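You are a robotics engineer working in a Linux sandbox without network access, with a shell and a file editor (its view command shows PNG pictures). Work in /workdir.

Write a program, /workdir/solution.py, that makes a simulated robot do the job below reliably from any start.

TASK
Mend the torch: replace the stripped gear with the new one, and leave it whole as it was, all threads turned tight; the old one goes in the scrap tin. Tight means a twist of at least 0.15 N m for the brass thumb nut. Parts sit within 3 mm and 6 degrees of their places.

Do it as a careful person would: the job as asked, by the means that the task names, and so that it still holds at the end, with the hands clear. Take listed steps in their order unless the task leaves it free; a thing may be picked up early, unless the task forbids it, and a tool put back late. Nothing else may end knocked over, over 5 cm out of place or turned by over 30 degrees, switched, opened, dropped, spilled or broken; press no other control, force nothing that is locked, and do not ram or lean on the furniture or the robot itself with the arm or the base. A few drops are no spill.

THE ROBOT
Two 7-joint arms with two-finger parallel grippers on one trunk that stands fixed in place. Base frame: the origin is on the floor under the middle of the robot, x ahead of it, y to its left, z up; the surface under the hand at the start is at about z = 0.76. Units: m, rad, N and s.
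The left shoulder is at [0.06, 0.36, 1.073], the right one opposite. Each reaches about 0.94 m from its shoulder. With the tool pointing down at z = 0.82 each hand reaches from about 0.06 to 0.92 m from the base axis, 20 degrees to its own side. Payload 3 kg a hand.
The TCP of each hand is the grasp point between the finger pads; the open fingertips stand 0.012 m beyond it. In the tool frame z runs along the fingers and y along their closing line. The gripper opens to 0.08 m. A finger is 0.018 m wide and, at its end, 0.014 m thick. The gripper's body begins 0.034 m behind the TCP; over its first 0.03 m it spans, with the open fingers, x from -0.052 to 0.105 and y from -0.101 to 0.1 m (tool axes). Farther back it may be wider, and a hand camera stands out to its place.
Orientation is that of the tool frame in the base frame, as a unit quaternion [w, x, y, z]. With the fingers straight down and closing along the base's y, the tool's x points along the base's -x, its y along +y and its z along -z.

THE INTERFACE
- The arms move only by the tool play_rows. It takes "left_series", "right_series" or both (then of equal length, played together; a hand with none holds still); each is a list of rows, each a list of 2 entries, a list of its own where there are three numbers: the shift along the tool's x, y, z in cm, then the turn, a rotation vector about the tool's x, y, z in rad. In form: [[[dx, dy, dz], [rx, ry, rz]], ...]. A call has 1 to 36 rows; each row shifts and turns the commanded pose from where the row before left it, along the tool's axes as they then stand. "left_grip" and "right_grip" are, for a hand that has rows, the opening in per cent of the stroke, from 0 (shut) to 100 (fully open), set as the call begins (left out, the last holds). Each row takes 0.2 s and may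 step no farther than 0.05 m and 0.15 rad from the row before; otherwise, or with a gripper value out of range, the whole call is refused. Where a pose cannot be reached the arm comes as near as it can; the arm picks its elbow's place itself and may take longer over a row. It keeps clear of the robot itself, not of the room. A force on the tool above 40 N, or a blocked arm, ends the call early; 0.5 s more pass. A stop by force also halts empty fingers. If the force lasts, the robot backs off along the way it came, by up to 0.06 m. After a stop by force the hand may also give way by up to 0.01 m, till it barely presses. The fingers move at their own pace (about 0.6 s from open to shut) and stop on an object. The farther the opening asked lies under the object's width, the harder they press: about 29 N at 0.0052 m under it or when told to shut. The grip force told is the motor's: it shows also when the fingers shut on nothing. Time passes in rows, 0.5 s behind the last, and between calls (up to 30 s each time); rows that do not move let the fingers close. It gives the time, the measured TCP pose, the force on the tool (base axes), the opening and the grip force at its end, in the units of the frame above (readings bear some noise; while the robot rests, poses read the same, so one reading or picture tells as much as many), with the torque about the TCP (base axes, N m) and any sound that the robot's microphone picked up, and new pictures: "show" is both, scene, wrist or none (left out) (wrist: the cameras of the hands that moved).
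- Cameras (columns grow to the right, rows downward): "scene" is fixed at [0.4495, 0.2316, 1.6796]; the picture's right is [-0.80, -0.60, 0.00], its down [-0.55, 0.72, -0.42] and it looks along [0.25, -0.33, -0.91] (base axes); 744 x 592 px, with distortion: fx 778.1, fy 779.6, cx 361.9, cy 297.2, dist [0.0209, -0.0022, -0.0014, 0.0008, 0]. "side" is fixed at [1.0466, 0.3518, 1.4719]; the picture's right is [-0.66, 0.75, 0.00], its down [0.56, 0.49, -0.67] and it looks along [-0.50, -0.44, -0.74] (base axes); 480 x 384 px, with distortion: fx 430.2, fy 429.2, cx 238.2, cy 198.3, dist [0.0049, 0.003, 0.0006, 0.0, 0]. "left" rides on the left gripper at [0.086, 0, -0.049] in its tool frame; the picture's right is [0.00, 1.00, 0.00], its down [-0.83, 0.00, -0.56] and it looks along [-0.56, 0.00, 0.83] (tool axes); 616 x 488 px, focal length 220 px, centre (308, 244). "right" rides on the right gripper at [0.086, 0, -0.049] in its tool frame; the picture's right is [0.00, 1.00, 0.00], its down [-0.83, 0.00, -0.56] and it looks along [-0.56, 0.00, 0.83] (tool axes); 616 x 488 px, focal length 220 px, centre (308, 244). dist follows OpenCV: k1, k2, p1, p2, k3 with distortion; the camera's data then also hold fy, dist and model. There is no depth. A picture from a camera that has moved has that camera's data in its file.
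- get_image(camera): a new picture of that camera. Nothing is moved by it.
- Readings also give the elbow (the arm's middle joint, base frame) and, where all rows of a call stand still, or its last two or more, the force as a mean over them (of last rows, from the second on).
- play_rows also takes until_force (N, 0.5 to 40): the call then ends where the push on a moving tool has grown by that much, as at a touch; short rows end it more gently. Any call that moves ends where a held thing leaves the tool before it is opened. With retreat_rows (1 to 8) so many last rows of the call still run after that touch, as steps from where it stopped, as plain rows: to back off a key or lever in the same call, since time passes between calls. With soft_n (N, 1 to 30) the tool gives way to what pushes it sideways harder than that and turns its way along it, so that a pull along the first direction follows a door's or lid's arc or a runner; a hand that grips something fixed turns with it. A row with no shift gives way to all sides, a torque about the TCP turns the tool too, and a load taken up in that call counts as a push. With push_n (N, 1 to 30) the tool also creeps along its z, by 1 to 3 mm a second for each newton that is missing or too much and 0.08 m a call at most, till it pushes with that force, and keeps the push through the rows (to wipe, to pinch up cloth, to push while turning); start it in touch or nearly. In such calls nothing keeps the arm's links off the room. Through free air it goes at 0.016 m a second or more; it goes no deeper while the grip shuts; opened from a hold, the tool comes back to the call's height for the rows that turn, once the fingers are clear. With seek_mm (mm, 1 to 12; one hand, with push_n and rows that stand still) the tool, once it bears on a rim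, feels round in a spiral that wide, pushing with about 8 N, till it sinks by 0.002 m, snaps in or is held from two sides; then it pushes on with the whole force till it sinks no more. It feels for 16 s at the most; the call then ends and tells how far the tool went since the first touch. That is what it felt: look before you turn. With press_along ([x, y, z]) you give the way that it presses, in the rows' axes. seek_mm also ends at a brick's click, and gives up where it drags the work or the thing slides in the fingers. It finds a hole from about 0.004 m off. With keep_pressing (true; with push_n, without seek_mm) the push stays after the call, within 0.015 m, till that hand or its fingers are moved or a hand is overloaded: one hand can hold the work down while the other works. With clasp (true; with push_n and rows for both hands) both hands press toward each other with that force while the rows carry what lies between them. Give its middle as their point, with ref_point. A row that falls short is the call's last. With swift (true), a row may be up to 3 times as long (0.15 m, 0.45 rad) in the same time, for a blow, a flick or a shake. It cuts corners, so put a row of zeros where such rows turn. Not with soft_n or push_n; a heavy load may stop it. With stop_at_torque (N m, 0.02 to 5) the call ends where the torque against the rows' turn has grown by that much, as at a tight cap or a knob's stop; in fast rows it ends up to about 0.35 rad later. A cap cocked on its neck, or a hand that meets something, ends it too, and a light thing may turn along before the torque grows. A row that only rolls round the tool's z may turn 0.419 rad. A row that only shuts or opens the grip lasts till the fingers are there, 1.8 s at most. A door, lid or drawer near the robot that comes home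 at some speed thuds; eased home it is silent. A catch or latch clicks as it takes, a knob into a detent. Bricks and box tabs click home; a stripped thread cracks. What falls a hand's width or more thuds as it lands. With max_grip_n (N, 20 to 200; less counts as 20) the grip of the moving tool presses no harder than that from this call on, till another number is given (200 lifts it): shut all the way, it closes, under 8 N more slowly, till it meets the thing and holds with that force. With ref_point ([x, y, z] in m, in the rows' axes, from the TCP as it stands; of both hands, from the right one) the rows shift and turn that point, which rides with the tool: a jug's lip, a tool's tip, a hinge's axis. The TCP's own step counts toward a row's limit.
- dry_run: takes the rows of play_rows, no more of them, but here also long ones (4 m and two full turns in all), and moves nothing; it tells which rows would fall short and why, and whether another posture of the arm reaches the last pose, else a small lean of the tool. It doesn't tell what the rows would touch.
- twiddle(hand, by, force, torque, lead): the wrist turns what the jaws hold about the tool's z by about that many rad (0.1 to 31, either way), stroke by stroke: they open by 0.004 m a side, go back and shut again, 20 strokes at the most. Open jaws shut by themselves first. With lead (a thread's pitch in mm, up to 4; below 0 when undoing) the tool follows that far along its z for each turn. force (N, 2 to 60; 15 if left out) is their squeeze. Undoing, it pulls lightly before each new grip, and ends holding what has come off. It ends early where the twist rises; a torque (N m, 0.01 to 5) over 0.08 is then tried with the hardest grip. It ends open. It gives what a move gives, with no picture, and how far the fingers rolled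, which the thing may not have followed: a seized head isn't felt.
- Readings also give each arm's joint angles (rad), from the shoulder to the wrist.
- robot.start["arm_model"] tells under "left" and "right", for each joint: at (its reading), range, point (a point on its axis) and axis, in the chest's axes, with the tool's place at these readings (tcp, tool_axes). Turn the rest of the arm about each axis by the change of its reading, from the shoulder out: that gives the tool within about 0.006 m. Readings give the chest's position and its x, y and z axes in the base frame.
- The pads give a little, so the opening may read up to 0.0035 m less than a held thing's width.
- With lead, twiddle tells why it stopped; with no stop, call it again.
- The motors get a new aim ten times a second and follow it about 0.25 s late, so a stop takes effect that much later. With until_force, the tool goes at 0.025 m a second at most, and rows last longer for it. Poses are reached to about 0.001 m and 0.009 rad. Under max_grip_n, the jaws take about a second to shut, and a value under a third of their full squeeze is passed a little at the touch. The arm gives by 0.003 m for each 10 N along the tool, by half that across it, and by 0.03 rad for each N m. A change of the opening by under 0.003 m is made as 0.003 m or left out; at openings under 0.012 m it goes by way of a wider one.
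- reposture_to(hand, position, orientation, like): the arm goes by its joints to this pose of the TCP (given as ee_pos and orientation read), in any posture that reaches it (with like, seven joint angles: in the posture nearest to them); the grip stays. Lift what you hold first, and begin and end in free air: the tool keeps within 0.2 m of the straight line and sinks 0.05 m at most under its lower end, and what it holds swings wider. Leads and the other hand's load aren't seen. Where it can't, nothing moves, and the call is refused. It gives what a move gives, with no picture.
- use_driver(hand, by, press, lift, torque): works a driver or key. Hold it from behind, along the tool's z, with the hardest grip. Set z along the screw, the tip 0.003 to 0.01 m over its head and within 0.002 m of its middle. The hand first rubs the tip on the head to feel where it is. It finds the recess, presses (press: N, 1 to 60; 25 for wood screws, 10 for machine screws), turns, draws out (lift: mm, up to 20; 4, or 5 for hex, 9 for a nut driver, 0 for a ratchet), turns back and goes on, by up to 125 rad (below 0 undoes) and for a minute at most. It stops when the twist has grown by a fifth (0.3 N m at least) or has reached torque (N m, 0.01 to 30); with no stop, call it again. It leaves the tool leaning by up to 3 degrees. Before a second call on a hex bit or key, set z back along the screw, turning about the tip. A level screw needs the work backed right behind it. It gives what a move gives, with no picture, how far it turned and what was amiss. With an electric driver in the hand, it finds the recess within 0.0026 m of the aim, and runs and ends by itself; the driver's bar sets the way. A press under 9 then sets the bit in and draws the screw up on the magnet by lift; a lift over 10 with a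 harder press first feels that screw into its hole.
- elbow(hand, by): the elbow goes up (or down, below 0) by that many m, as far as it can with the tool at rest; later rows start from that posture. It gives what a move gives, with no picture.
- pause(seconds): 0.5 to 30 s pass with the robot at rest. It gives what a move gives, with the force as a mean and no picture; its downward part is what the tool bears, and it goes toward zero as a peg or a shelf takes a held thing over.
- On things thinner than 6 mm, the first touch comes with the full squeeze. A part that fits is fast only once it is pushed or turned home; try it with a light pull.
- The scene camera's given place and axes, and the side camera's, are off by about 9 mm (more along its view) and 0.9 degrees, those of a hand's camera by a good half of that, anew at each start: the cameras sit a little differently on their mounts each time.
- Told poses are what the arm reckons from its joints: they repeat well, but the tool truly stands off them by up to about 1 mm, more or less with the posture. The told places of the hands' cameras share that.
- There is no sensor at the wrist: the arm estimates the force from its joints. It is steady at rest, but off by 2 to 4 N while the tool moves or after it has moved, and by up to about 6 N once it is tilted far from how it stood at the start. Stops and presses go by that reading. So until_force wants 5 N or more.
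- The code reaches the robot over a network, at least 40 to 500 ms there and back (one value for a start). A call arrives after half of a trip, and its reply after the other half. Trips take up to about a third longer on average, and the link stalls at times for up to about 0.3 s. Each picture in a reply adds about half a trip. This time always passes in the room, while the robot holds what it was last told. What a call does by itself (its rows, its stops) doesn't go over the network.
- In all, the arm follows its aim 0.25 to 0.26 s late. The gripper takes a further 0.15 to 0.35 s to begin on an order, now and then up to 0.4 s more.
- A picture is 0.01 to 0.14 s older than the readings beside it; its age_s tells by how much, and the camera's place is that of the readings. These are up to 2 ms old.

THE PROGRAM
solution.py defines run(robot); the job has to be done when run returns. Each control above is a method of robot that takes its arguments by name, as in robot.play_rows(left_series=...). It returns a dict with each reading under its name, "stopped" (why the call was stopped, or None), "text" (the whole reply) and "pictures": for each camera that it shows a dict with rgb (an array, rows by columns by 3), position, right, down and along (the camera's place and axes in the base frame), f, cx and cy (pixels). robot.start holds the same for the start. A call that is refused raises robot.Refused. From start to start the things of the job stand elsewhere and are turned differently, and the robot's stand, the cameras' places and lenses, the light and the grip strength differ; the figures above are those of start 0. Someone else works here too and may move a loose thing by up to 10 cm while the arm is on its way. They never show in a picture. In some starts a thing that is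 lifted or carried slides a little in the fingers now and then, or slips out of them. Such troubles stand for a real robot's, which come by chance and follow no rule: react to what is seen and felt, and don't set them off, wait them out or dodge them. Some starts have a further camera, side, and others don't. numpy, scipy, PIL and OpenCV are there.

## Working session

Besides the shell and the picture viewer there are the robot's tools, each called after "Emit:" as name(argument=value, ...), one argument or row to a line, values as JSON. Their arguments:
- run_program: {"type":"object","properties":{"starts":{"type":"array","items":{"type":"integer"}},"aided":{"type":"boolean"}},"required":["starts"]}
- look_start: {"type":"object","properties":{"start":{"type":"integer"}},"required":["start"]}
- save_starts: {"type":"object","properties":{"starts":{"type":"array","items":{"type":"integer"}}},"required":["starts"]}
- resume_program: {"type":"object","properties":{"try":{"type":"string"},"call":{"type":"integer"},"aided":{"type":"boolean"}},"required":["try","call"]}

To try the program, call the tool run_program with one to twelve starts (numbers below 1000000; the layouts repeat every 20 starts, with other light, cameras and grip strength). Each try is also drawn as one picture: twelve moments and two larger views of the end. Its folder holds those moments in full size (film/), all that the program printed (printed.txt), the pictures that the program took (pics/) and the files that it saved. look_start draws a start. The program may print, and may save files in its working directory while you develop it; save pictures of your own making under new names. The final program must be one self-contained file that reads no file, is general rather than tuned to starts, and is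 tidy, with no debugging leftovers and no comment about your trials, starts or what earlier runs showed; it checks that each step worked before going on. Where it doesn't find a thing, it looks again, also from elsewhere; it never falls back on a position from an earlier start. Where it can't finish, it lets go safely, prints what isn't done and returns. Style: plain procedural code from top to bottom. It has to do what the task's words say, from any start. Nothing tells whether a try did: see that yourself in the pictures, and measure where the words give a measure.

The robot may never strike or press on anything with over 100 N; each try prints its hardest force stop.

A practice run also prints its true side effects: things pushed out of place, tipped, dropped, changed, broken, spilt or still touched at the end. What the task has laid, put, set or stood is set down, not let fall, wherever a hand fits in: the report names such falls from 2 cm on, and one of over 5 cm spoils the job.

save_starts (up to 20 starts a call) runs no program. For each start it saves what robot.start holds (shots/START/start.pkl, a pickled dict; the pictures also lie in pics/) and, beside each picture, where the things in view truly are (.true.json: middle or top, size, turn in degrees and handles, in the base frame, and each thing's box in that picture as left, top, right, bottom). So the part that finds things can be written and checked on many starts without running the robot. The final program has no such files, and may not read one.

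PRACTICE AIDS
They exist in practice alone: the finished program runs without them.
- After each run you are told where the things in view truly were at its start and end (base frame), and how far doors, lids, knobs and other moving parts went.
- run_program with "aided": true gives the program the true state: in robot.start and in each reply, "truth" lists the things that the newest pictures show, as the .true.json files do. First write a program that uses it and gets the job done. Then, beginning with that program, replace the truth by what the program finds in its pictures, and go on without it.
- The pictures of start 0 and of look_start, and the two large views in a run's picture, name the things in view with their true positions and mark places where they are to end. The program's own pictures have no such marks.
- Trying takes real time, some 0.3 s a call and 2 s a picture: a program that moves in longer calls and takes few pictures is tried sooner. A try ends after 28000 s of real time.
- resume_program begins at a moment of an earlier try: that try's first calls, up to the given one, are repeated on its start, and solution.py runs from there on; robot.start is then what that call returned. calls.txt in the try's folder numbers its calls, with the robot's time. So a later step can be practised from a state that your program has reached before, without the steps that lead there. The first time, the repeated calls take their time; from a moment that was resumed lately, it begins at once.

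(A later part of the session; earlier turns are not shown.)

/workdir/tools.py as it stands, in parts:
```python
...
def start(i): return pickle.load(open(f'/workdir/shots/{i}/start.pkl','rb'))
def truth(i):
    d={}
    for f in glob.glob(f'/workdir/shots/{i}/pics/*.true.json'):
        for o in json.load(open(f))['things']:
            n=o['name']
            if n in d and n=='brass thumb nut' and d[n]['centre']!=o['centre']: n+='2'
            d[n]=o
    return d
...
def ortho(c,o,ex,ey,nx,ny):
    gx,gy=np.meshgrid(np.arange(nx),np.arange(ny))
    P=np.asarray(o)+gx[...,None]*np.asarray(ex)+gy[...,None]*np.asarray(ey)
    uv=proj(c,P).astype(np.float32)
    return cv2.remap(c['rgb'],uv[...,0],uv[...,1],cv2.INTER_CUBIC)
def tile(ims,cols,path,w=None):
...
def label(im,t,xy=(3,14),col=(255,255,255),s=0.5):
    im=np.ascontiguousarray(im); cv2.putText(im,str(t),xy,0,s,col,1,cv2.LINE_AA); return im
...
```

```bash
cd /workdir; cat xp.py e.py dev.py tools.py show.py
```

```text
import pickle
np.set_printoptions(precision=2,suppress=True,linewidth=200)
def P(tag,h='left'):
    r=state['reply']; T=tool[h]
    ex=[l for l in r['text'].split('\n') if not l.startswith(('clock','left_','right_','chest','left joints allow','right joints allow')) or 'mean' in l and h in l]
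    print(f"[{r['clock']:.1f}] {tag} p={T[:3,3]*1000} yaw={np.degrees(yaw_of(T@DOWN)):.1f} F={r[h+'_ft_force']} T={r[h+'_ft_torque']} w={r[h+'_grip_width']} g={r[h+'_grasp_force']} {str(ex)[:230]}")
def keep(v,name):
    pickle.dump({k:v[k] for k in ('hand','rgb','tool','opening')}|{'mount':mount[v['hand']],'where':dict(where)},open(name+'.pkl','wb')); return v
def TR(*keys):
    r=state['robot'].get_image(camera='left')
    for o in r['truth']:
        if any(k in o['name'] for k in keys): print('     ',o['name'],o.get('centre'),'yaw',o.get('yaw'),'tilt',o.get('tilt'),o.get('foot_top_z'))
    return r['truth']
CL=['body','cover','crank','head nut','tail nut']
def closed(T): where.update({'body':T,'cover':T@frame(0,0,.012),'crank':T@frame(.0265,0,.012),'head nut':T@frame(-.0595,0,.051),'tail nut':T@frame(.0795,0,.051)})
def retorch(v,names=CL):
    T,q=fit([v],names,level(where['body']),resting('body')); D=T@inv(where['body']); print('   torch',untwist(inv(where['body'])@T)*1000,'yaw %.2f q %.2f'%(np.degrees(yaw_of(T)),q))
    for n in names: where[n]=D@where[n]
def roll(h,a,rate=.4,pre=0,**kw):
    n=int(abs(a)/rate)+1; return play(h,[STILL]*pre+[[[0,0,0],[0,0,a/n]]]*n,**kw)
def run(robot):
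    state['robot']=robot; note(robot.start); h='left'
    c=[o for o in robot.start['truth'] if o['name']=='torch cover'][0]; a=np.radians(c['yaw']); closed(frame(*c['centre'][:2],TABLE,a)); where['table']=frame(.4,.8,TABLE)
    vs=[look(h)]; G=lambda T,yaw:frame(*T[:3,3],yaw)@frame(z=.0175)@DOWN
    move(h,raised(G(where['head nut'],0),.1),opening=.05); vs.append(look(h))
    move(h,raised(G(where['head nut'],0),.04),opening=.034); vs.append(look(h)); print(calibrate(h,vs)); retorch(vs[-1])
    move(h,raised(G(where['head nut'],0),.02),G(where['head nut'],0),step=.005,until_force=8); P('down')
    set_fingers(h,0,max_grip_n=40); P('grip'); play(h,[STILL]*3); P('rest')
    for k in range(4):
        roll(h,-.1,.05); P('undo nopush')
    retorch(look(h))
    play(h,[STILL]*8,push_n=12); P('push')
    for k in range(5):
        roll(h,-.1,.05,push_n=12); P('undo push')
    retorch(look(h))
    for k in range(12):
        roll(h,.1,.05,push_n=12); P('tight push')
        if k%4==3: retorch(look(h))
    set_fingers(h,.034); P('open'); move(h,raised(tool[h],.04)); retorch(look(h)); TR('body','nut')
import sys,glob,os,pickle,time; sys.path.insert(0,'/workdir')
for f in ('a_geom','b_model','c_vision','d_find'):
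    if os.path.exists(f'/workdir/src/{f}.py'): exec(compile(open(f'/workdir/src/{f}.py').read(),f,'exec'))
from tools import tile,label,zoom,start,truth
from calib import L
np.set_printoptions(precision=2,suppress=True,linewidth=200)
def V(run,name,h='left'):
    c=L(run,name); p,R=c['pose'][h]; T=np.eye(4); T[:3,:3]=R; T[:3,3]=p
    v=make_view(h,c['rgb'],T,c['w'][h]); v['truth']=c['truth']; v['name']=run[:3]+name; return v
def mount_from(m):
    import fcal
    M=np.eye(4); M[:3,:3]=Rotation.from_rotvec(m[3:]).as_matrix()@fcal.A0; M[:3,3]=fcal.M0+m[:3]; return M
def tpose(o,z=None,dx=0): return frame(*o['centre'][:2],o['centre'][2]-o['size'][2]/2 if z is None else z,np.radians(o['yaw']))@frame(dx)
def drawfit(v,names,k=3,pad=25,box_=None,poses=None):
    P,n,st,src=visible_edges(v,names,poses or where); uv=pixels(camera_of(v),P)
    if len(P)==0: return v['rgb'].copy()
    o,c=find_edges(v['image'],uv,n,st,3)
    x0,y0=np.maximum(uv.min(0)-pad,0).astype(int); x1,y1=np.minimum(uv.max(0)+pad,[616,488]).astype(int)
    if box_: x0,y0,x1,y1=box_
    z=zoom(v['rgb'],x0,y0,x1,y1,k,.8,0)
    for (a,b),oo,cc in zip(uv,o,c): cv2.circle(z,(int((a-x0+.5)*k),int((b-y0+.5)*k)),1,(0,255,0) if cc>0 and abs(oo)<1.5 else (255,0,255),-1)
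    return label(z,v.get('name',''),col=(0,255,255))
import numpy as np, cv2, json, pickle, glob, os
from PIL import Image
def start(i): return pickle.load(open(f'/workdir/shots/{i}/start.pkl','rb'))
def truth(i):
    d={}
    for f in glob.glob(f'/workdir/shots/{i}/pics/*.true.json'):
        for o in json.load(open(f))['things']:
            n=o['name']
            if n in d and n=='brass thumb nut' and d[n]['centre']!=o['centre']: n+='2'
            d[n]=o
    return d
def loadpic(path):
    c=json.load(open(path[:-4]+'.json'))
    for k in ('position','right','down','along','dist'):
        if k in c: c[k]=np.array(c[k],float)
    c['rgb']=np.array(Image.open(path).convert('RGB'))
    return c
def proj(c,P):
    P=np.asarray(P,float)-c['position']
    z=P@c['along']; x=P@c['right']/z; y=P@c['down']/z
    if 'dist' in c:
        k1,k2,p1,p2,k3=c['dist']; r=x*x+y*y; g=1+k1*r+k2*r*r+k3*r**3
        x,y=x*g+2*p1*x*y+p2*(r+2*x*x), y*g+p1*(r+2*y*y)+2*p2*x*y
    return np.stack([c['cx']+c['f']*x,c['cy']+c.get('fy',c['f'])*y],-1)
def ray(c,uv):
    uv=np.asarray(uv,float)
    x=(uv[...,0]-c['cx'])/c['f']; y=(uv[...,1]-c['cy'])/c.get('fy',c['f'])
    if 'dist' in c:
        k1,k2,p1,p2,k3=c['dist']; x0,y0=x,y
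        for _ in range(5):
            r=x*x+y*y; g=1+k1*r+k2*r*r+k3*r**3
            x,y=(x0-2*p1*x*y-p2*(r+2*x*x))/g,(y0-p1*(r+2*y*y)-2*p2*x*y)/g
    return x[...,None]*c['right']+y[...,None]*c['down']+c['along']
def onz(c,uv,z):
    d=ray(c,uv); return c['position']+d*((z-c['position'][2])/d[...,2])[...,None]
def ortho(c,o,ex,ey,nx,ny):
    gx,gy=np.meshgrid(np.arange(nx),np.arange(ny))
    P=np.asarray(o)+gx[...,None]*np.asarray(ex)+gy[...,None]*np.asarray(ey)
    uv=proj(c,P).astype(np.float32)
    return cv2.remap(c['rgb'],uv[...,0],uv[...,1],cv2.INTER_CUBIC)
def tile(ims,cols,path,w=None):
    if w: ims=[cv2.resize(i,(w,int(i.shape[0]*w/i.shape[1])),interpolation=cv2.INTER_AREA if i.shape[1]>w else cv2.INTER_CUBIC) for i in ims]
    H=max(i.shape[0] for i in ims); W=max(i.shape[1] for i in ims)
    rows=(len(ims)+cols-1)//cols
    o=np.zeros((rows*H,cols*W,3),np.uint8)
    for k,i in enumerate(ims):
        if i.ndim==2: i=np.dstack([i]*3)
        o[k//cols*H:k//cols*H+i.shape[0],k%cols*W:k%cols*W+i.shape[1]]=i
    Image.fromarray(o).save(path)
def label(im,t,xy=(3,14),col=(255,255,255),s=0.5):
    im=np.ascontiguousarray(im); cv2.putText(im,str(t),xy,0,s,col,1,cv2.LINE_AA); return im
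def zoom(im,x0,y0,x1,y1,k,gamma=1,grid=10):
    z=cv2.resize(im[y0:y1,x0:x1],None,fx=k,fy=k,interpolation=cv2.INTER_CUBIC)
    z=np.ascontiguousarray((255*(z/255.)**gamma).astype(np.uint8))
    if grid:
        for x in range(-(-x0//grid)*grid,x1,grid):
            X=int((x-x0+.5)*k); cv2.line(z,(X,0),(X,8),(0,255,0)); 
            if x%(2*grid)==0: cv2.putText(z,str(x),(X-12,20),0,.4,(0,255,0))
        for y in range(-(-y0//grid)*grid,y1,grid):
            Y=int((y-y0+.5)*k); cv2.line(z,(0,Y),(8,Y),(0,255,0)); cv2.putText(z,str(y),(10,Y+4),0,.4,(0,255,0))
    return z
import sys
from tools import *
d=sorted(glob.glob(f'runs/{sys.argv[1]}*'))[-1]
cols=int(sys.argv[2]); w=int(sys.argv[3])
tile([label(pickle.load(open(f'{d}/{n}.pkl','rb'))['rgb'].copy(),n,col=(0,255,0)) for n in sys.argv[4:]],cols,'v/a.png',w)
```

```bash
cd /workdir; cat > lay.py <<'E'
from tools import *
for i in range(20):
    t=truth(i)
    if i==0: print(list(t.keys()))
    def g(k):
        for n,o in t.items():
            if k in n: return o
    c=g('cover'); n=g('new'); tin=g('tin'); lf=g('leaflet') or g('sheet') or g('card')
    f=lambda o:'(%.3f %.3f y%4.0f)'%(o['centre'][0],o['centre'][1],o.get('yaw',0)) if o else '-'
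    r=lambda o,s:'%.3f'%np.hypot(o['centre'][0]-.06,o['centre'][1]-s*.36) if o else '-'
    print(i,'torch',f(c),r(c,1),r(c,-1),'gear',f(n),r(n,1),r(n,-1),'tin',f(tin),r(tin,1),r(tin,-1),'leaf',f(lf))
for n,o in truth(0).items(): print(n,o.get('centre'),o.get('size'),o.get('yaw'))
E
python3 lay.py
```

```text
['torch body', 'new gear', 'torch cover', 'brass thumb nut', 'brass thumb nut2', 'torch crank', 'scrap', 'scrap tin', 'leaflet', 'dial']
0 torch (0.719 0.010 y -77) 0.746 0.756 gear (0.607 0.001 y  -3) 0.654 0.655 tin (0.673 -0.212 y-117) 0.838 0.631 leaf (0.883 0.051 y -93)
1 torch (0.811 0.110 y -92) 0.792 0.886 gear (0.822 -0.119 y -92) 0.900 0.799 tin (0.926 -0.140 y  49) 1.000 0.894 leaf -
2 torch (0.635 0.165 y-119) 0.607 0.779 gear (0.723 0.025 y-107) 0.743 0.767 tin (0.683 -0.077 y -73) 0.761 0.684 leaf (0.831 0.187 y -89)
3 torch (0.635 0.148 y-102) 0.613 0.767 gear (0.686 0.003 y-155) 0.721 0.724 tin (0.684 -0.121 y -79) 0.788 0.668 leaf (0.816 0.108 y -88)
4 torch (0.671 0.055 y -93) 0.683 0.739 gear (0.669 -0.134 y -86) 0.784 0.650 tin (0.679 -0.259 y-159) 0.875 0.627 leaf (0.810 0.053 y -90)
5 torch (0.662 0.141 y -69) 0.641 0.783 gear (0.594 -0.044 y -79) 0.670 0.620 tin (0.728 -0.044 y-128) 0.781 0.739 leaf (0.819 0.239 y -90)
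6 torch (0.697 0.222 y-103) 0.652 0.863 gear (0.657 -0.022 y 133) 0.709 0.686 tin (0.656 -0.154 y-121) 0.787 0.631 leaf (0.889 0.045 y -93)
7 torch (0.652 0.290 y-107) 0.596 0.879 gear (0.623 -0.073 y  69) 0.710 0.632 tin (0.636 0.107 y  85) 0.629 0.742 leaf (0.827 0.190 y -90)
8 torch (0.712 0.291 y -87) 0.656 0.921 gear (0.671 0.011 y-133) 0.704 0.715 tin (0.746 -0.090 y 101) 0.820 0.737 leaf -
9 torch (0.768 0.127 y -96) 0.745 0.859 gear (0.680 0.056 y 138) 0.691 0.747 tin (0.792 -0.049 y-104) 0.839 0.795 leaf -
10 torch (0.659 0.230 y -53) 0.613 0.841 gear (0.696 0.083 y 149) 0.694 0.775 tin (0.646 -0.179 y   0) 0.796 0.613 leaf (0.841 0.115 y -92)
11 torch (0.677 0.128 y -68) 0.659 0.787 gear (0.694 -0.015 y-123) 0.737 0.722 tin (0.729 -0.180 y -56) 0.860 0.693 leaf (0.841 0.111 y -91)
12 torch (0.686 0.096 y-108) 0.679 0.774 gear (0.764 -0.094 y 109) 0.838 0.753 tin (0.679 -0.134 y 102) 0.792 0.659 leaf (0.879 0.014 y -92)
13 torch (0.629 0.140 y-105) 0.610 0.757 gear (0.690 -0.068 y -95) 0.762 0.694 tin (0.619 -0.167 y 101) 0.768 0.591 leaf (0.835 0.141 y -93)
14 torch (0.775 0.238 y -91) 0.725 0.932 gear (0.813 0.100 y -51) 0.797 0.882 tin (0.878 -0.039 y  10) 0.910 0.879 leaf -
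15 torch (0.789 0.131 y -95) 0.764 0.879 gear (0.704 0.106 y 151) 0.692 0.795 tin (0.842 -0.078 y  18) 0.896 0.831 leaf (0.940 0.202 y -92)
16 torch (0.776 0.124 y-103) 0.754 0.864 gear (0.793 -0.051 y  42) 0.840 0.795 tin (0.809 -0.158 y-171) 0.911 0.776 leaf -
17 torch (0.602 0.123 y -87) 0.592 0.726 gear (0.750 -0.086 y -98) 0.822 0.742 tin (0.733 -0.188 y-105) 0.868 0.695 leaf (0.739 0.210 y -92)
18 torch (0.745 0.060 y-114) 0.748 0.804 gear (0.755 -0.131 y -90) 0.851 0.732 tin (0.846 -0.280 y 162) 1.014 0.790 leaf (0.944 0.007 y -91)
19 torch (0.805 0.269 y -96) 0.751 0.975 gear (0.769 -0.047 y  42) 0.818 0.775 tin (0.811 0.089 y 111) 0.798 0.875 leaf (0.960 0.099 y -93)
torch body [0.712, 0.036, 0.792] [0.239, 0.072, 0.064] -77.0
new gear [0.607, 0.001, 0.769] [0.036, 0.036, 0.018] -3.0
torch cover [0.719, 0.01, 0.798] [0.185, 0.072, 0.052] -77.0
brass thumb nut [0.705, 0.068, 0.818] [0.025, 0.024, 0.014] -77.0
brass thumb nut2 [0.737, -0.068, 0.818] [0.025, 0.024, 0.014] -77.0
torch crank [0.728, -0.031, 0.842] [0.051, 0.02, 0.032] -77.0
scrap None [0.079, 0.064] -117.0
scrap tin [0.673, -0.212, 0.771] [0.085, 0.07, 0.022] -117.0
leaflet [0.883, 0.051, 0.905] [0.42, 0.136, 0.29] -93.0
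dial [0.92, 0.37, 0.808] None None
```

View /workdir/start0/pics/000_scene.png

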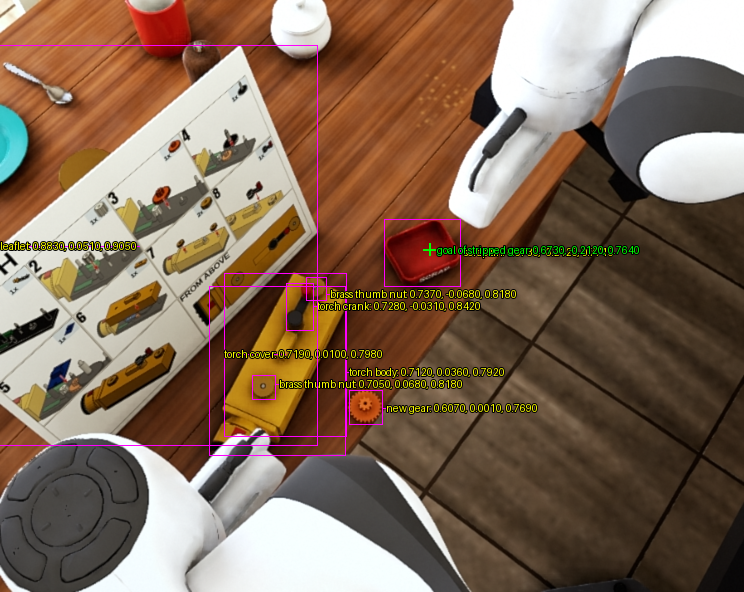

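```bash
cd /workdir; cat > lay2.py <<'E'
from tools import *
ims=[]
for i in range(20):
    c=start(i)['pictures']['scene']
    c={k:(np.array(v) if k in('position','right','down','along','dist') else v) for k,v in c.items()}
    o=ortho(c,(1.15,.7,.76),(0,-.0025,0),(-.0025,0,0),480,270)
    ims.append(label(o,i,col=(0,255,0),s=.6))
tile(ims,4,'v/a.png')
E
python3 lay2.py
```

```text
(no output)
```

View /workdir/v/a.png

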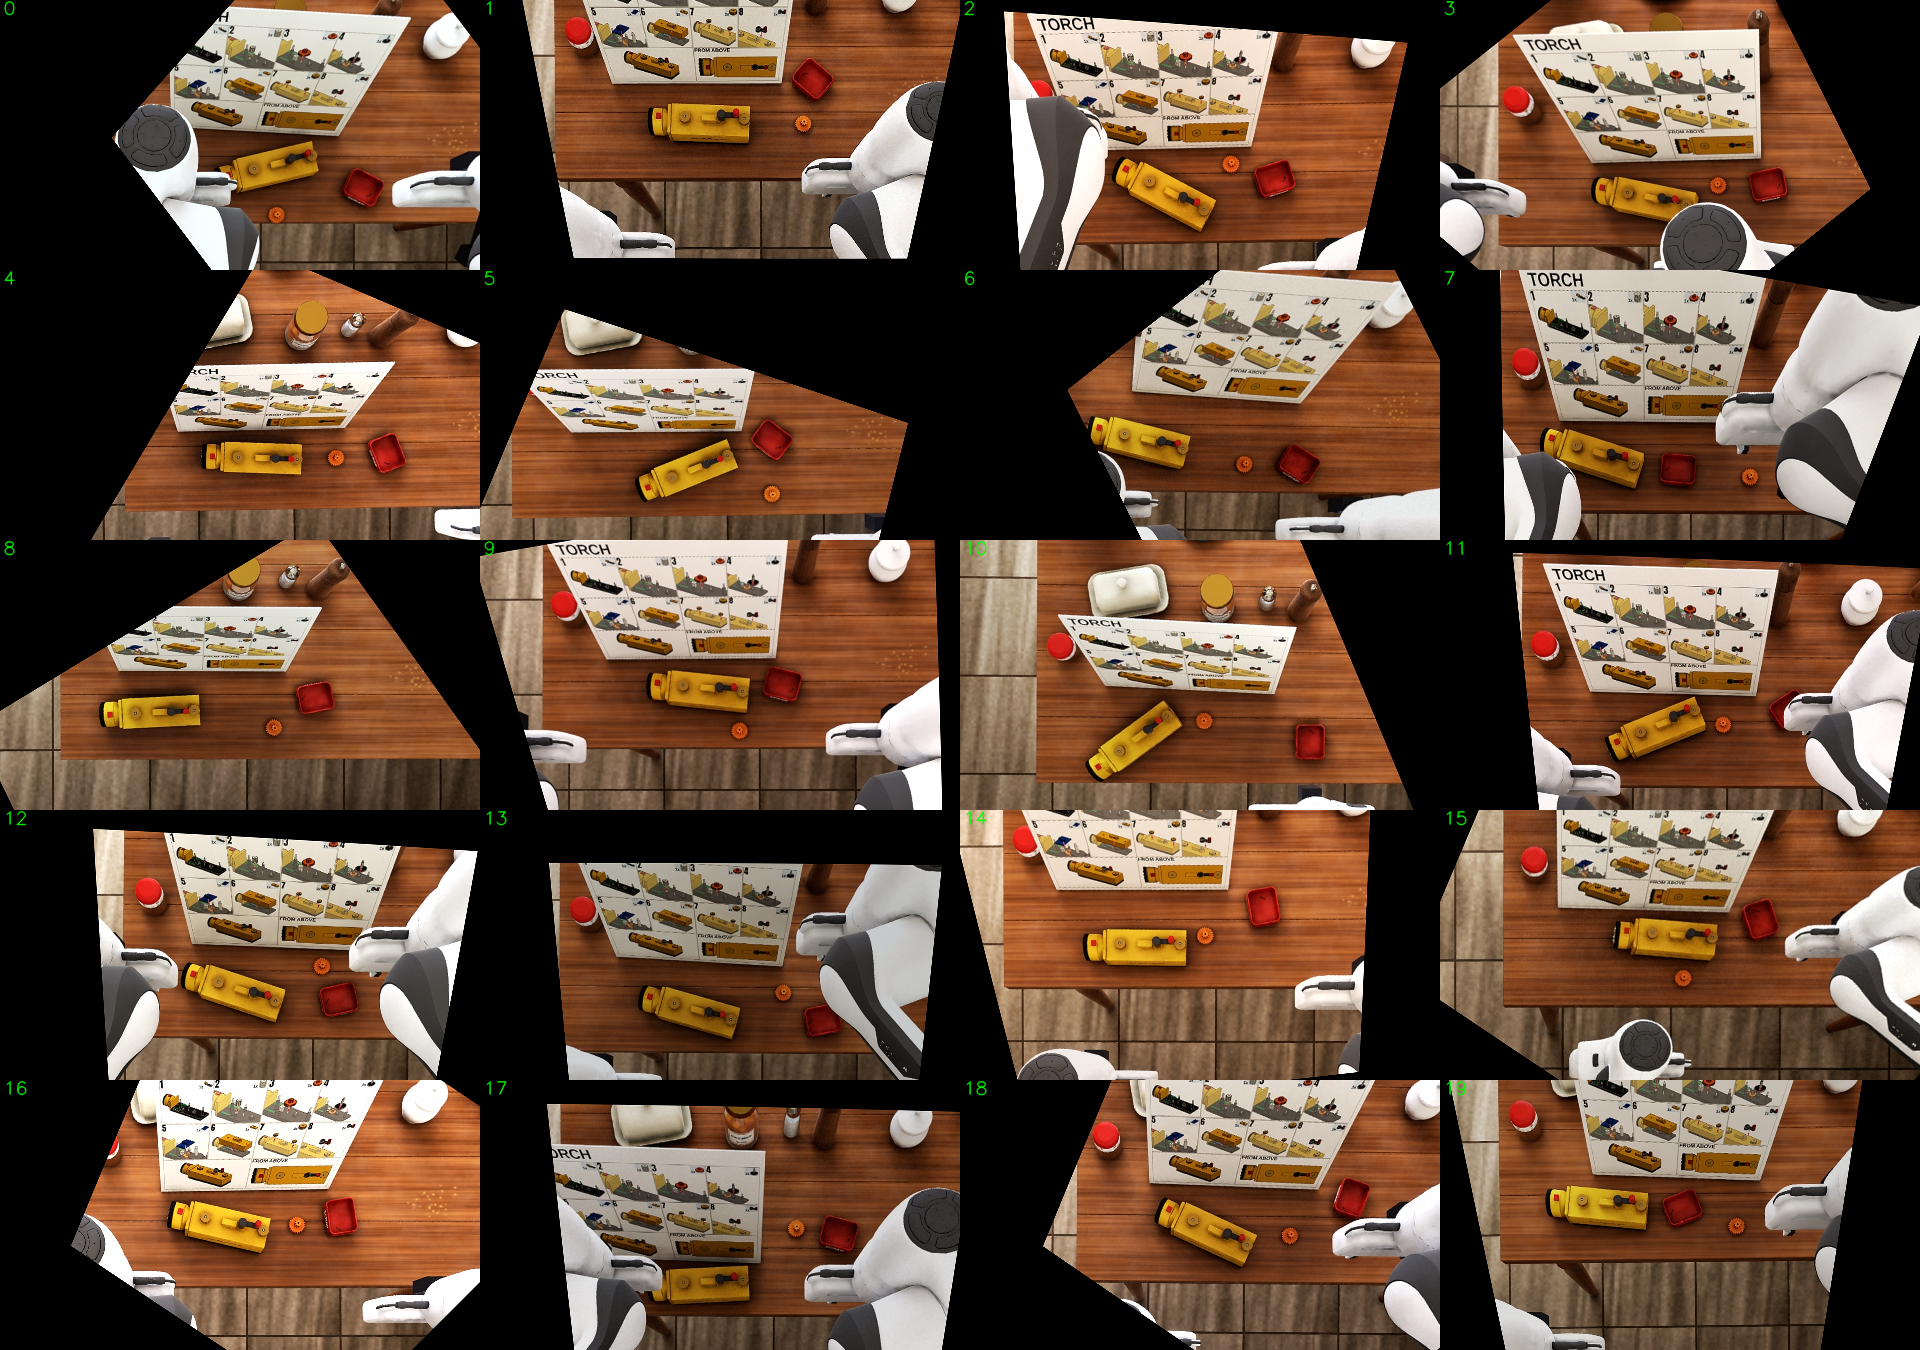

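```bash
cd /workdir; ls runs; for s in 8 13; do cut -c1-150 runs/011_start$s/printed.txt | head -50; done; ls runs/011_start8
```

```text
002_start14
003_start14
004_start14
005_start14
006_start14
007_start14
008_start14
009_start13
009_start17
009_start19
009_start2
009_start5
009_start8
010_start14
011_start13
011_start8
0.9404761904761905
   torch [ 0.22  0.8  -0.37  4.33 -2.47 -2.71] yaw -87.16 q 0.94
[8.2] down p=[709.6 350.5 827.9] yaw=0.0 F=[1.8, 0.7, 1.6] T=[-0.11, 0.08, 0.05] w=0.034 g=0.2 []
[9.3] grip p=[709.4 350.5 827.8] yaw=0.0 F=[1.4, 1.3, 1.6] T=[-0.34, 0.01, 0.09] w=0.0239 g=40.4 ['left_mean force: [1.57, 0.7, 1.62]']
[10.6] rest p=[709.5 350.6 827.8] yaw=0.0 F=[1.8, 0.5, 1.6] T=[0.11, 0.06, 0.07] w=0.0239 g=39.8 ['left_mean force: [1.65, 0.73, 1.62]']
[11.8] undo nopush p=[709.5 350.7 827.8] yaw=5.8 F=[1.0, 0.8, 2.0] T=[0.05, 0.07, -0.04] w=0.0239 g=39.5 []
[13.1] undo nopush p=[709.5 350.7 827.8] yaw=11.5 F=[0.4, 0.8, 1.1] T=[-0.03, -0.06, 0.01] w=0.0239 g=39.8 []
[14.4] undo nopush p=[709.5 350.8 827.8] yaw=17.1 F=[1.5, -0.5, 0.1] T=[0.22, -0.01, 0.02] w=0.0239 g=40.0 []
[15.7] undo nopush p=[709.5 350.8 827.9] yaw=23.0 F=[2.2, 0.6, -1.0] T=[0.07, 0.07, -0.04] w=0.0239 g=40.1 []
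   torch [-0.49  0.83 -0.44 -3.73  4.77 12.03] yaw -86.47 q 0.89
[18.4] push p=[710.  350.8 827.8] yaw=23.0 F=[-2.2, 0.8, 11.7] T=[0.16, 0.1, -0.02] w=0.0239 g=39.7 ['left_mean force: [-2.35, 0.55, 11.12]']
[19.7] undo push p=[710.  350.8 827.8] yaw=28.8 F=[-2.4, 2.3, 11.6] T=[0.09, 0.08, 0.04] w=0.0239 g=39.4 []
[21.0] undo push p=[710.1 350.9 827.8] yaw=34.3 F=[-3.7, 1.4, 12.4] T=[0.06, -0.04, 0.03] w=0.0239 g=40.6 []
[22.2] undo push p=[710.  350.9 827.8] yaw=40.2 F=[-3.4, 2.5, 11.6] T=[-0.03, 0.05, 0.07] w=0.0239 g=40.0 []
[23.5] undo push p=[710.1 350.9 827.7] yaw=45.6 F=[-2.4, 0.3, 11.3] T=[0.07, 0.22, 0.12] w=0.0239 g=39.7 []
[24.8] undo push p=[710.1 350.9 827.6] yaw=51.4 F=[-4.0, 1.0, 12.3] T=[0.06, 0.12, 0.06] w=0.0239 g=40.5 []
   torch [-0.16 -0.25 -0.01 -3.08 -0.03 -2.69] yaw -86.62 q 0.85
[26.4] tight push p=[710.1 350.9 827.5] yaw=45.8 F=[-3.7, 0.3, 13.9] T=[0.08, 0.05, -0.02] w=0.0239 g=40.3 []
[27.7] tight push p=[710.7 350.7 827.6] yaw=40.2 F=[-2.5, 1.2, 11.4] T=[0.08, 0.1, -0.07] w=0.0239 g=40.2 []
[29.0] tight push p=[710.7 350.7 827.5] yaw=34.7 F=[-3.4, 1.3, 11.3] T=[-0.04, 0.05, -0.01] w=0.0239 g=39.7 []
[30.3] tight push p=[710.9 350.6 827.3] yaw=28.8 F=[-4.0, 2.4, 12.5] T=[-0.01, -0.01, 0.04] w=0.0239 g=39.7 []
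   torch [0.21 0.54 0.12 2.07 0.08 0.57] yaw -86.59 q 0.85
[32.1] tight push p=[710.9 350.6 827.2] yaw=23.1 F=[-2.2, 1.2, 11.1] T=[-0.08, -0.01, 0.0] w=0.0239 g=40.2 []
[33.3] tight push p=[710.9 350.6 827.1] yaw=17.2 F=[-4.2, 2.1, 11.9] T=[-0.12, -0.18, 0.04] w=0.0239 g=40.3 []
[34.6] tight push p=[710.9 350.5 826.8] yaw=11.6 F=[-2.6, 2.4, 10.2] T=[-0.15, -0.07, 0.06] w=0.0239 g=40.2 []
[35.9] tight push p=[711.  350.4 826.5] yaw=5.8 F=[-0.5, 0.8, 9.9] T=[-0.2, -0.06, 0.04] w=0.0237 g=40.2 []
   torch [ 0.54  0.24  0.23  2.33 -1.62  0.07] yaw -86.58 q 0.83
[37.6] tight push p=[711.3 350.5 825.8] yaw=0.1 F=[-1.9, 0.4, 11.2] T=[-0.15, -0.07, -0.15] w=0.0233 g=39.9 []
[38.9] tight push p=[711.4 350.4 825.3] yaw=-5.6 F=[-1.4, 0.7, 9.2] T=[-0.24, -0.2, -0.06] w=0.0231 g=39.8 []
[40.2] tight push p=[711.4 350.3 825.2] yaw=-11.3 F=[-2.9, 1.0, 13.0] T=[-0.17, -0.06, -0.08] w=0.0231 g=40.1 []
[41.6] tight push p=[711.4 350.2 825. ] yaw=-16.7 F=[-3.0, 0.3, 10.6] T=[-0.04, -0.18, -0.02] w=0.0231 g=39.9 []
   torch [ 0.1  -0.4   0.37  2.31 -4.44 -1.41] yaw -86.67 q 0.83
[43.8] open p=[711.4 350.2 825. ] yaw=-16.8 F=[-0.6, 0.2, 0.3] T=[0.07, -0.24, -0.18] w=0.034 g=0.0 ['left_mean force: [-0.34, 0.41, 0.28]']
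   torch [ 0.2   0.27  0.09 -0.93 -0.23 -0.02] yaw -86.67 q 0.92
      torch body [0.712, 0.318, 0.792] yaw -87.0 tilt 0 [0.76, 0.824]
      brass thumb nut [0.71, 0.351, 0.818] yaw -88.0 tilt 0 [0.811, 0.825]
      brass thumb nut [0.719, 0.212, 0.818] yaw -87.0 tilt 0 [0.811, 0.825]
0.9627976190476191
   torch [-1.19  0.17 -0.29  4.25  0.54 -5.5 ] yaw -105.32 q 0.97
[7.5] down p=[644.8 198.3 827.7] yaw=0.0 F=[0.7, 0.4, -2.2] T=[0.13, -0.1, 0.28] w=0.034 g=0.0 []
[8.8] grip p=[644.7 198.3 827.8] yaw=0.1 F=[0.6, -0.1, -2.3] T=[0.36, -0.17, 0.34] w=0.0232 g=36.8 ['left_mean force: [0.67, 0.4, -2.16]']
[10.0] rest p=[644.7 198.4 827.8] yaw=0.1 F=[0.4, 0.3, -1.8] T=[-0.04, -0.07, 0.26] w=0.0232 g=37.2 ['left_mean force: [0.62, 0.35, -2.06]']
[11.2] undo nopush p=[644.7 198.4 827.8] yaw=5.4 F=[0.4, 1.4, -2.2] T=[0.06, -0.17, 0.31] w=0.0232 g=37.3 []
[12.4] undo nopush p=[644.7 198.4 827.8] yaw=11.1 F=[0.6, 1.2, -1.7] T=[0.04, -0.11, 0.31] w=0.0232 g=36.4 []
[13.7] undo nopush p=[644.7 198.5 827.8] yaw=17.0 F=[1.0, 0.2, -1.5] T=[0.1, -0.22, 0.25] w=0.0232 g=36.5 []
[14.9] undo nopush p=[644.7 198.5 827.8] yaw=22.5 F=[1.4, 0.4, -2.2] T=[0.19, 0.05, 0.2] w=0.0232 g=37.1 []
   torch [-0.32 -0.51 -0.13 -2.95  1.58 -2.58] yaw -105.46 q 0.92
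[17.6] push p=[645.3 198.4 827.8] yaw=22.5 F=[-2.4, 2.2, 11.9] T=[0.2, 0.15, 0.18] w=0.0232 g=36.7 ['left_mean force: [-2.48, 2.14, 11.49]']
[18.8] undo push p=[645.3 198.7 827.5] yaw=28.2 F=[-3.1, 3.0, 11.3] T=[0.08, 0.03, 0.18] w=0.0232 g=36.8 []
[20.0] undo push p=[645.3 198.8 827.4] yaw=34.1 F=[-5.2, 3.3, 14.4] T=[0.12, -0.02, 0.17] w=0.0232 g=37.2 []
[21.2] undo push p=[645.3 198.8 827.4] yaw=39.8 F=[-4.3, 2.2, 11.7] T=[0.14, -0.05, 0.02] w=0.0231 g=37.0 []
[22.5] undo push p=[645.3 198.8 827.3] yaw=45.6 F=[-3.4, 2.2, 11.7] T=[0.27, 0.06, 0.14] w=0.0231 g=37.1 []
[23.7] undo push p=[645.3 198.9 827.3] yaw=51.3 F=[-3.4, 2.3, 11.0] T=[-0.03, -0.13, 0.15] w=0.0231 g=36.8 []
   torch [-0.05  0.16 -0.06  1.64 -0.69 -3.61] yaw -105.67 q 0.86
[25.3] tight push p=[645.3 198.8 827.2] yaw=45.7 F=[-2.8, 2.5, 12.6] T=[0.16, -0.05, 0.08] w=0.0231 g=36.8 []
[26.5] tight push p=[645.4 198.8 827.2] yaw=40.1 F=[-3.8, 0.9, 11.7] T=[0.21, -0.19, 0.07] w=0.0231 g=36.4 []
[27.7] tight push p=[645.4 198.7 827.1] yaw=34.3 F=[-2.9, 2.7, 11.4] T=[0.07, -0.06, 0.1] w=0.0231 g=36.9 []
[28.9] tight push p=[645.5 198.7 827. ] yaw=28.6 F=[-2.9, 2.8, 13.1] T=[0.16, -0.04, 0.01] w=0.0231 g=37.1 []
   torch [-0.01  0.26 -0.29 -2.52  1.66  1.24] yaw -105.60 q 0.90
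[30.6] tight push p=[645.5 198.6 827. ] yaw=22.8 F=[-3.2, 2.7, 13.3] T=[0.07, -0.03, 0.03] w=0.0232 g=36.3 []
[31.8] tight push p=[645.7 198.5 827. ] yaw=16.9 F=[-2.8, 2.2, 12.1] T=[0.14, -0.06, 0.12] w=0.0232 g=37.2 []
[33.0] tight push p=[645.7 198.4 827. ] yaw=11.3 F=[-2.9, 2.6, 12.0] T=[-0.15, -0.11, 0.17] w=0.0232 g=37.0 []
[34.3] tight push p=[645.7 198.3 826.9] yaw=5.5 F=[-3.0, 2.7, 12.7] T=[0.19, 0.02, 0.15] w=0.0232 g=36.9 []
   torch [ 0.3   0.39  0.33  1.99 -1.88  0.07] yaw -105.59 q 0.94
[35.9] tight push p=[645.9 198.3 826.9] yaw=0.2 F=[-3.9, 2.2, 11.8] T=[0.08, -0.08, 0.32] w=0.0232 g=37.1 []
[37.1] tight push p=[646.1 198.2 826.7] yaw=-5.5 F=[-0.3, -1.3, 8.5] T=[0.25, -0.16, 0.53] w=0.0232 g=37.0 []
[38.4] tight push p=[646.1 198.1 826.6] yaw=-11.1 F=[-0.6, 0.1, 10.3] T=[0.19, -0.06, 0.46] w=0.0232 g=37.1 []
[39.6] tight push p=[646.1 198.  826.3] yaw=-16.7 F=[-2.3, 1.0, 13.0] T=[0.04, -0.15, 0.55] w=0.0232 g=37.1 []
   torch [ -0.16  -0.52   0.5    2.9   -3.42 -13.44] yaw -106.37 q 0.93
[41.6] open p=[646.1 198.1 826.3] yaw=-16.8 F=[-0.2, 0.7, -1.1] T=[0.06, -0.12, 0.13] w=0.0343 g=0.0 ['left_mean force: [-0.36, 0.82, -1.02]']
   torch [-0.08 -0.03 -0.03 -0.76  1.73  0.24] yaw -106.35 q 0.95
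      torch body [0.636, 0.167, 0.792] yaw -106.0 tilt 0 [0.76, 0.824]
      brass thumb nut [0.646, 0.198, 0.818] yaw -122.0 tilt 0 [0.811, 0.825]
      brass thumb nut [0.606, 0.065, 0.818] yaw -106.0 tilt 0 [0.811, 0.825]
calls.txt
film
film.png
pics
printed.txt
solution.py
```

```bash
cd /workdir; cut -c1-210 runs/008_start14/calls.txt | sed -n '1,60p'
```

```text
1 3.3 s play_rows
2 4.1 s play_rows
3 4.9 s play_rows
4 5.8 s play_rows
5 7.6 s play_rows
6 9.2 s play_rows
7 13.9 s play_rows
8 14.0 s get_image
9 15.3 s play_rows
10 16.4 s play_rows
11 17.6 s play_rows
12 17.7 s get_image
13 19.7 s play_rows
14 19.8 s get_image
15 42.6 s twiddle
16 42.7 s get_image
17 105.8 s twiddle
18 105.9 s get_image
19 182.3 s twiddle
20 182.4 s get_image
21 214.8 s twiddle
22 214.9 s get_image
23 216.0 s play_rows
24 216.2 s get_image
25 217.3 s play_rows
26 221.3 s play_rows
27 222.8 s play_rows
28 224.4 s play_rows
29 225.5 s play_rows
30 226.9 s play_rows
31 229.4 s play_rows
32 229.5 s get_image
33 230.6 s play_rows
34 232.4 s play_rows
35 297.4 s twiddle
36 297.6 s get_image
37 360.9 s twiddle
38 361.0 s get_image
39 421.6 s twiddle
40 421.8 s get_image
41 422.9 s play_rows
42 426.6 s play_rows
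43 428.1 s play_rows
44 429.4 s play_rows
45 431.0 s play_rows
46 432.4 s play_rows
47 432.6 s get_image
48 434.5 s play_rows
49 434.6 s get_image
50 437.9 s play_rows
51 438.0 s get_image
52 440.9 s play_rows
53 442.4 s play_rows
54 442.5 s get_image
55 444.4 s play_rows
56 444.5 s get_image
57 444.8 s get_image
58 446.7 s play_rows
59 446.8 s get_image
60 447.0 s get_image
```

```bash
cd /workdir; grep -ho "g=[0-9.]*" runs/00[2-8]*/printed.txt runs/010*/printed.txt | sort | uniq -c | sort -t= -k2 -n | tail -8; grep -n "grip\|g=[1-9][0-9]" runs/00[2-5]*/printed.txt | cut -c1-260 | head -30
```

```text
      1 g=39.6
      1 g=39.8
      1 g=39.9
      3 g=40.0
      1 g=40.1
      1 g=40.2
      1 g=40.3
      1 g=40.5
runs/002_start14/printed.txt:12:    c=dict(r['pictures'][cam]); c['pose']={h:pose(h) for h in ('left','right')}; c['truth']=r.get('truth'); c['w']={h:r[h+'_grip_width'] for h in ('left','right')}
runs/003_start14/printed.txt:2:dict_keys(['stopped', 'text', 'clock', 'left_ee_pos', 'left_orientation', 'left_ft_force', 'left_ft_torque', 'left_grip_width', 'left_grasp_force', 'left_joint angles', 'left_elbow', 'right_ee_pos', 'right_orientation', 'right_ft
runs/003_start14/printed.txt:9:[14.7] grip left p=[0.7751 0.2115 0.8387] yaw=89.1 z=[ 0.0028 -0.    ] F=[-1.0, -0.2, 1.0] T=[0.06, -0.09, 0.04] w=0.0194 g=40.5 stop=None ["left joints allow a turn about the tool's z of: [5.76, -0.524]"]
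runs/003_start14/printed.txt:10:[16.7] go left p=[0.7749 0.2116 0.8416] yaw=89.1 z=[ 0.0028 -0.    ] F=[-0.5, 1.7, 0.4] T=[-0.2, 0.0, 0.03] w=0.0194 g=39.6 stop=None ["left joints allow a turn about the tool's z of: [5.76, -0.524]"]
runs/003_start14/printed.txt:11:[18.5] go left p=[0.775  0.2115 0.8446] yaw=89.1 z=[ 0.0028 -0.    ] F=[-1.3, 0.1, -1.0] T=[-0.1, -0.06, -0.1] w=0.0194 g=40.2 stop=None ["left joints allow a turn about the tool's z of: [5.76, -0.524]"]
runs/003_start14/printed.txt:12:[20.4] go left p=[0.7751 0.2117 0.8472] yaw=89.1 z=[ 0.0028 -0.    ] F=[-1.7, 0.4, -0.5] T=[-0.12, -0.09, -0.11] w=0.0194 g=40.0 stop=None ["left joints allow a turn about the tool's z of: [5.76, -0.524]"]
runs/003_start14/printed.txt:13:[22.2] go left p=[0.775  0.2115 0.8499] yaw=89.1 z=[ 0.0028 -0.    ] F=[-0.2, 0.3, -1.7] T=[-0.13, 0.02, -0.2] w=0.0194 g=40.0 stop=None ["left joints allow a turn about the tool's z of: [5.76, -0.524]"]
runs/003_start14/printed.txt:14:[24.1] go left p=[0.7752 0.2116 0.8529] yaw=89.1 z=[ 0.0028 -0.    ] F=[-1.7, 0.9, 0.6] T=[-0.13, -0.19, -0.22] w=0.0194 g=39.8 stop=None ["left joints allow a turn about the tool's z of: [5.76, -0.524]"]
runs/003_start14/printed.txt:15:[25.9] go left p=[0.7747 0.2117 0.8558] yaw=89.1 z=[ 0.0028 -0.    ] F=[-0.4, 0.5, 1.0] T=[-0.14, 0.03, -0.3] w=0.0194 g=40.1 stop=None ["left joints allow a turn about the tool's z of: [5.76, -0.524]"]
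runs/003_start14/printed.txt:29:[28.7] go left p=[0.7746 0.2112 0.8857] yaw=89.1 z=[ 0.0028 -0.    ] F=[-0.4, -0.5, -5.2] T=[-0.22, -0.02, -0.03] w=0.0194 g=40.0 stop=None ["left joints allow a turn about the tool's z of: [5.76, -0.524]"]
runs/004_start14/printed.txt:7:[9.2] grip left p=[0.7749 0.2107 0.8407] yaw=88.9 z=[-0.0029 -0.0028] F=[0.2, 1.0, 0.4] T=[-0.04, 0.16, 0.14] w=0.0192 g=40.3 stop=None []
runs/004_start14/printed.txt:8:[13.9] go left p=[0.775  0.2117 0.8407] yaw=-0.8 z=[ 0.002 -0.004] F=[-2.0, 1.3, -0.7] T=[-0.03, -0.09, 0.01] w=0.0192 g=39.9 stop=None []
runs/004_start14/printed.txt:15:[15.3] grip left p=[0.7748 0.2115 0.8408] yaw=-0.9 z=[ 0.004 -0.002] F=[-0.7, -0.1, -0.8] T=[-0.05, -0.04, 0.03] w=0.0402 g=0.1 stop=None []
runs/004_start14/printed.txt:44:left_grip_width: 0.0375
runs/004_start14/printed.txt:53:right_grip_width: 0.0799
runs/005_start14/printed.txt:5:[214.8] twiddle left p=[0.7715 0.3012 0.8369] yaw=111.4 z=[ 0.0049 -0.0106] F=[-1.2, 1.0, -0.4] T=[0.04, -0.12, -0.13] w=0.0235 g=17.8 stop=it has come off its thread and is still held ['fingers rolled: -6.283', 'strokes: 3', 'st
runs/005_start14/printed.txt:9:[216.0] go left p=[0.7713 0.3007 0.8673] yaw=111.4 z=[ 0.0049 -0.0106] F=[-1.3, 2.3, -0.9] T=[-0.26, -0.18, -0.05] w=0.0232 g=34.9 stop=None []
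```

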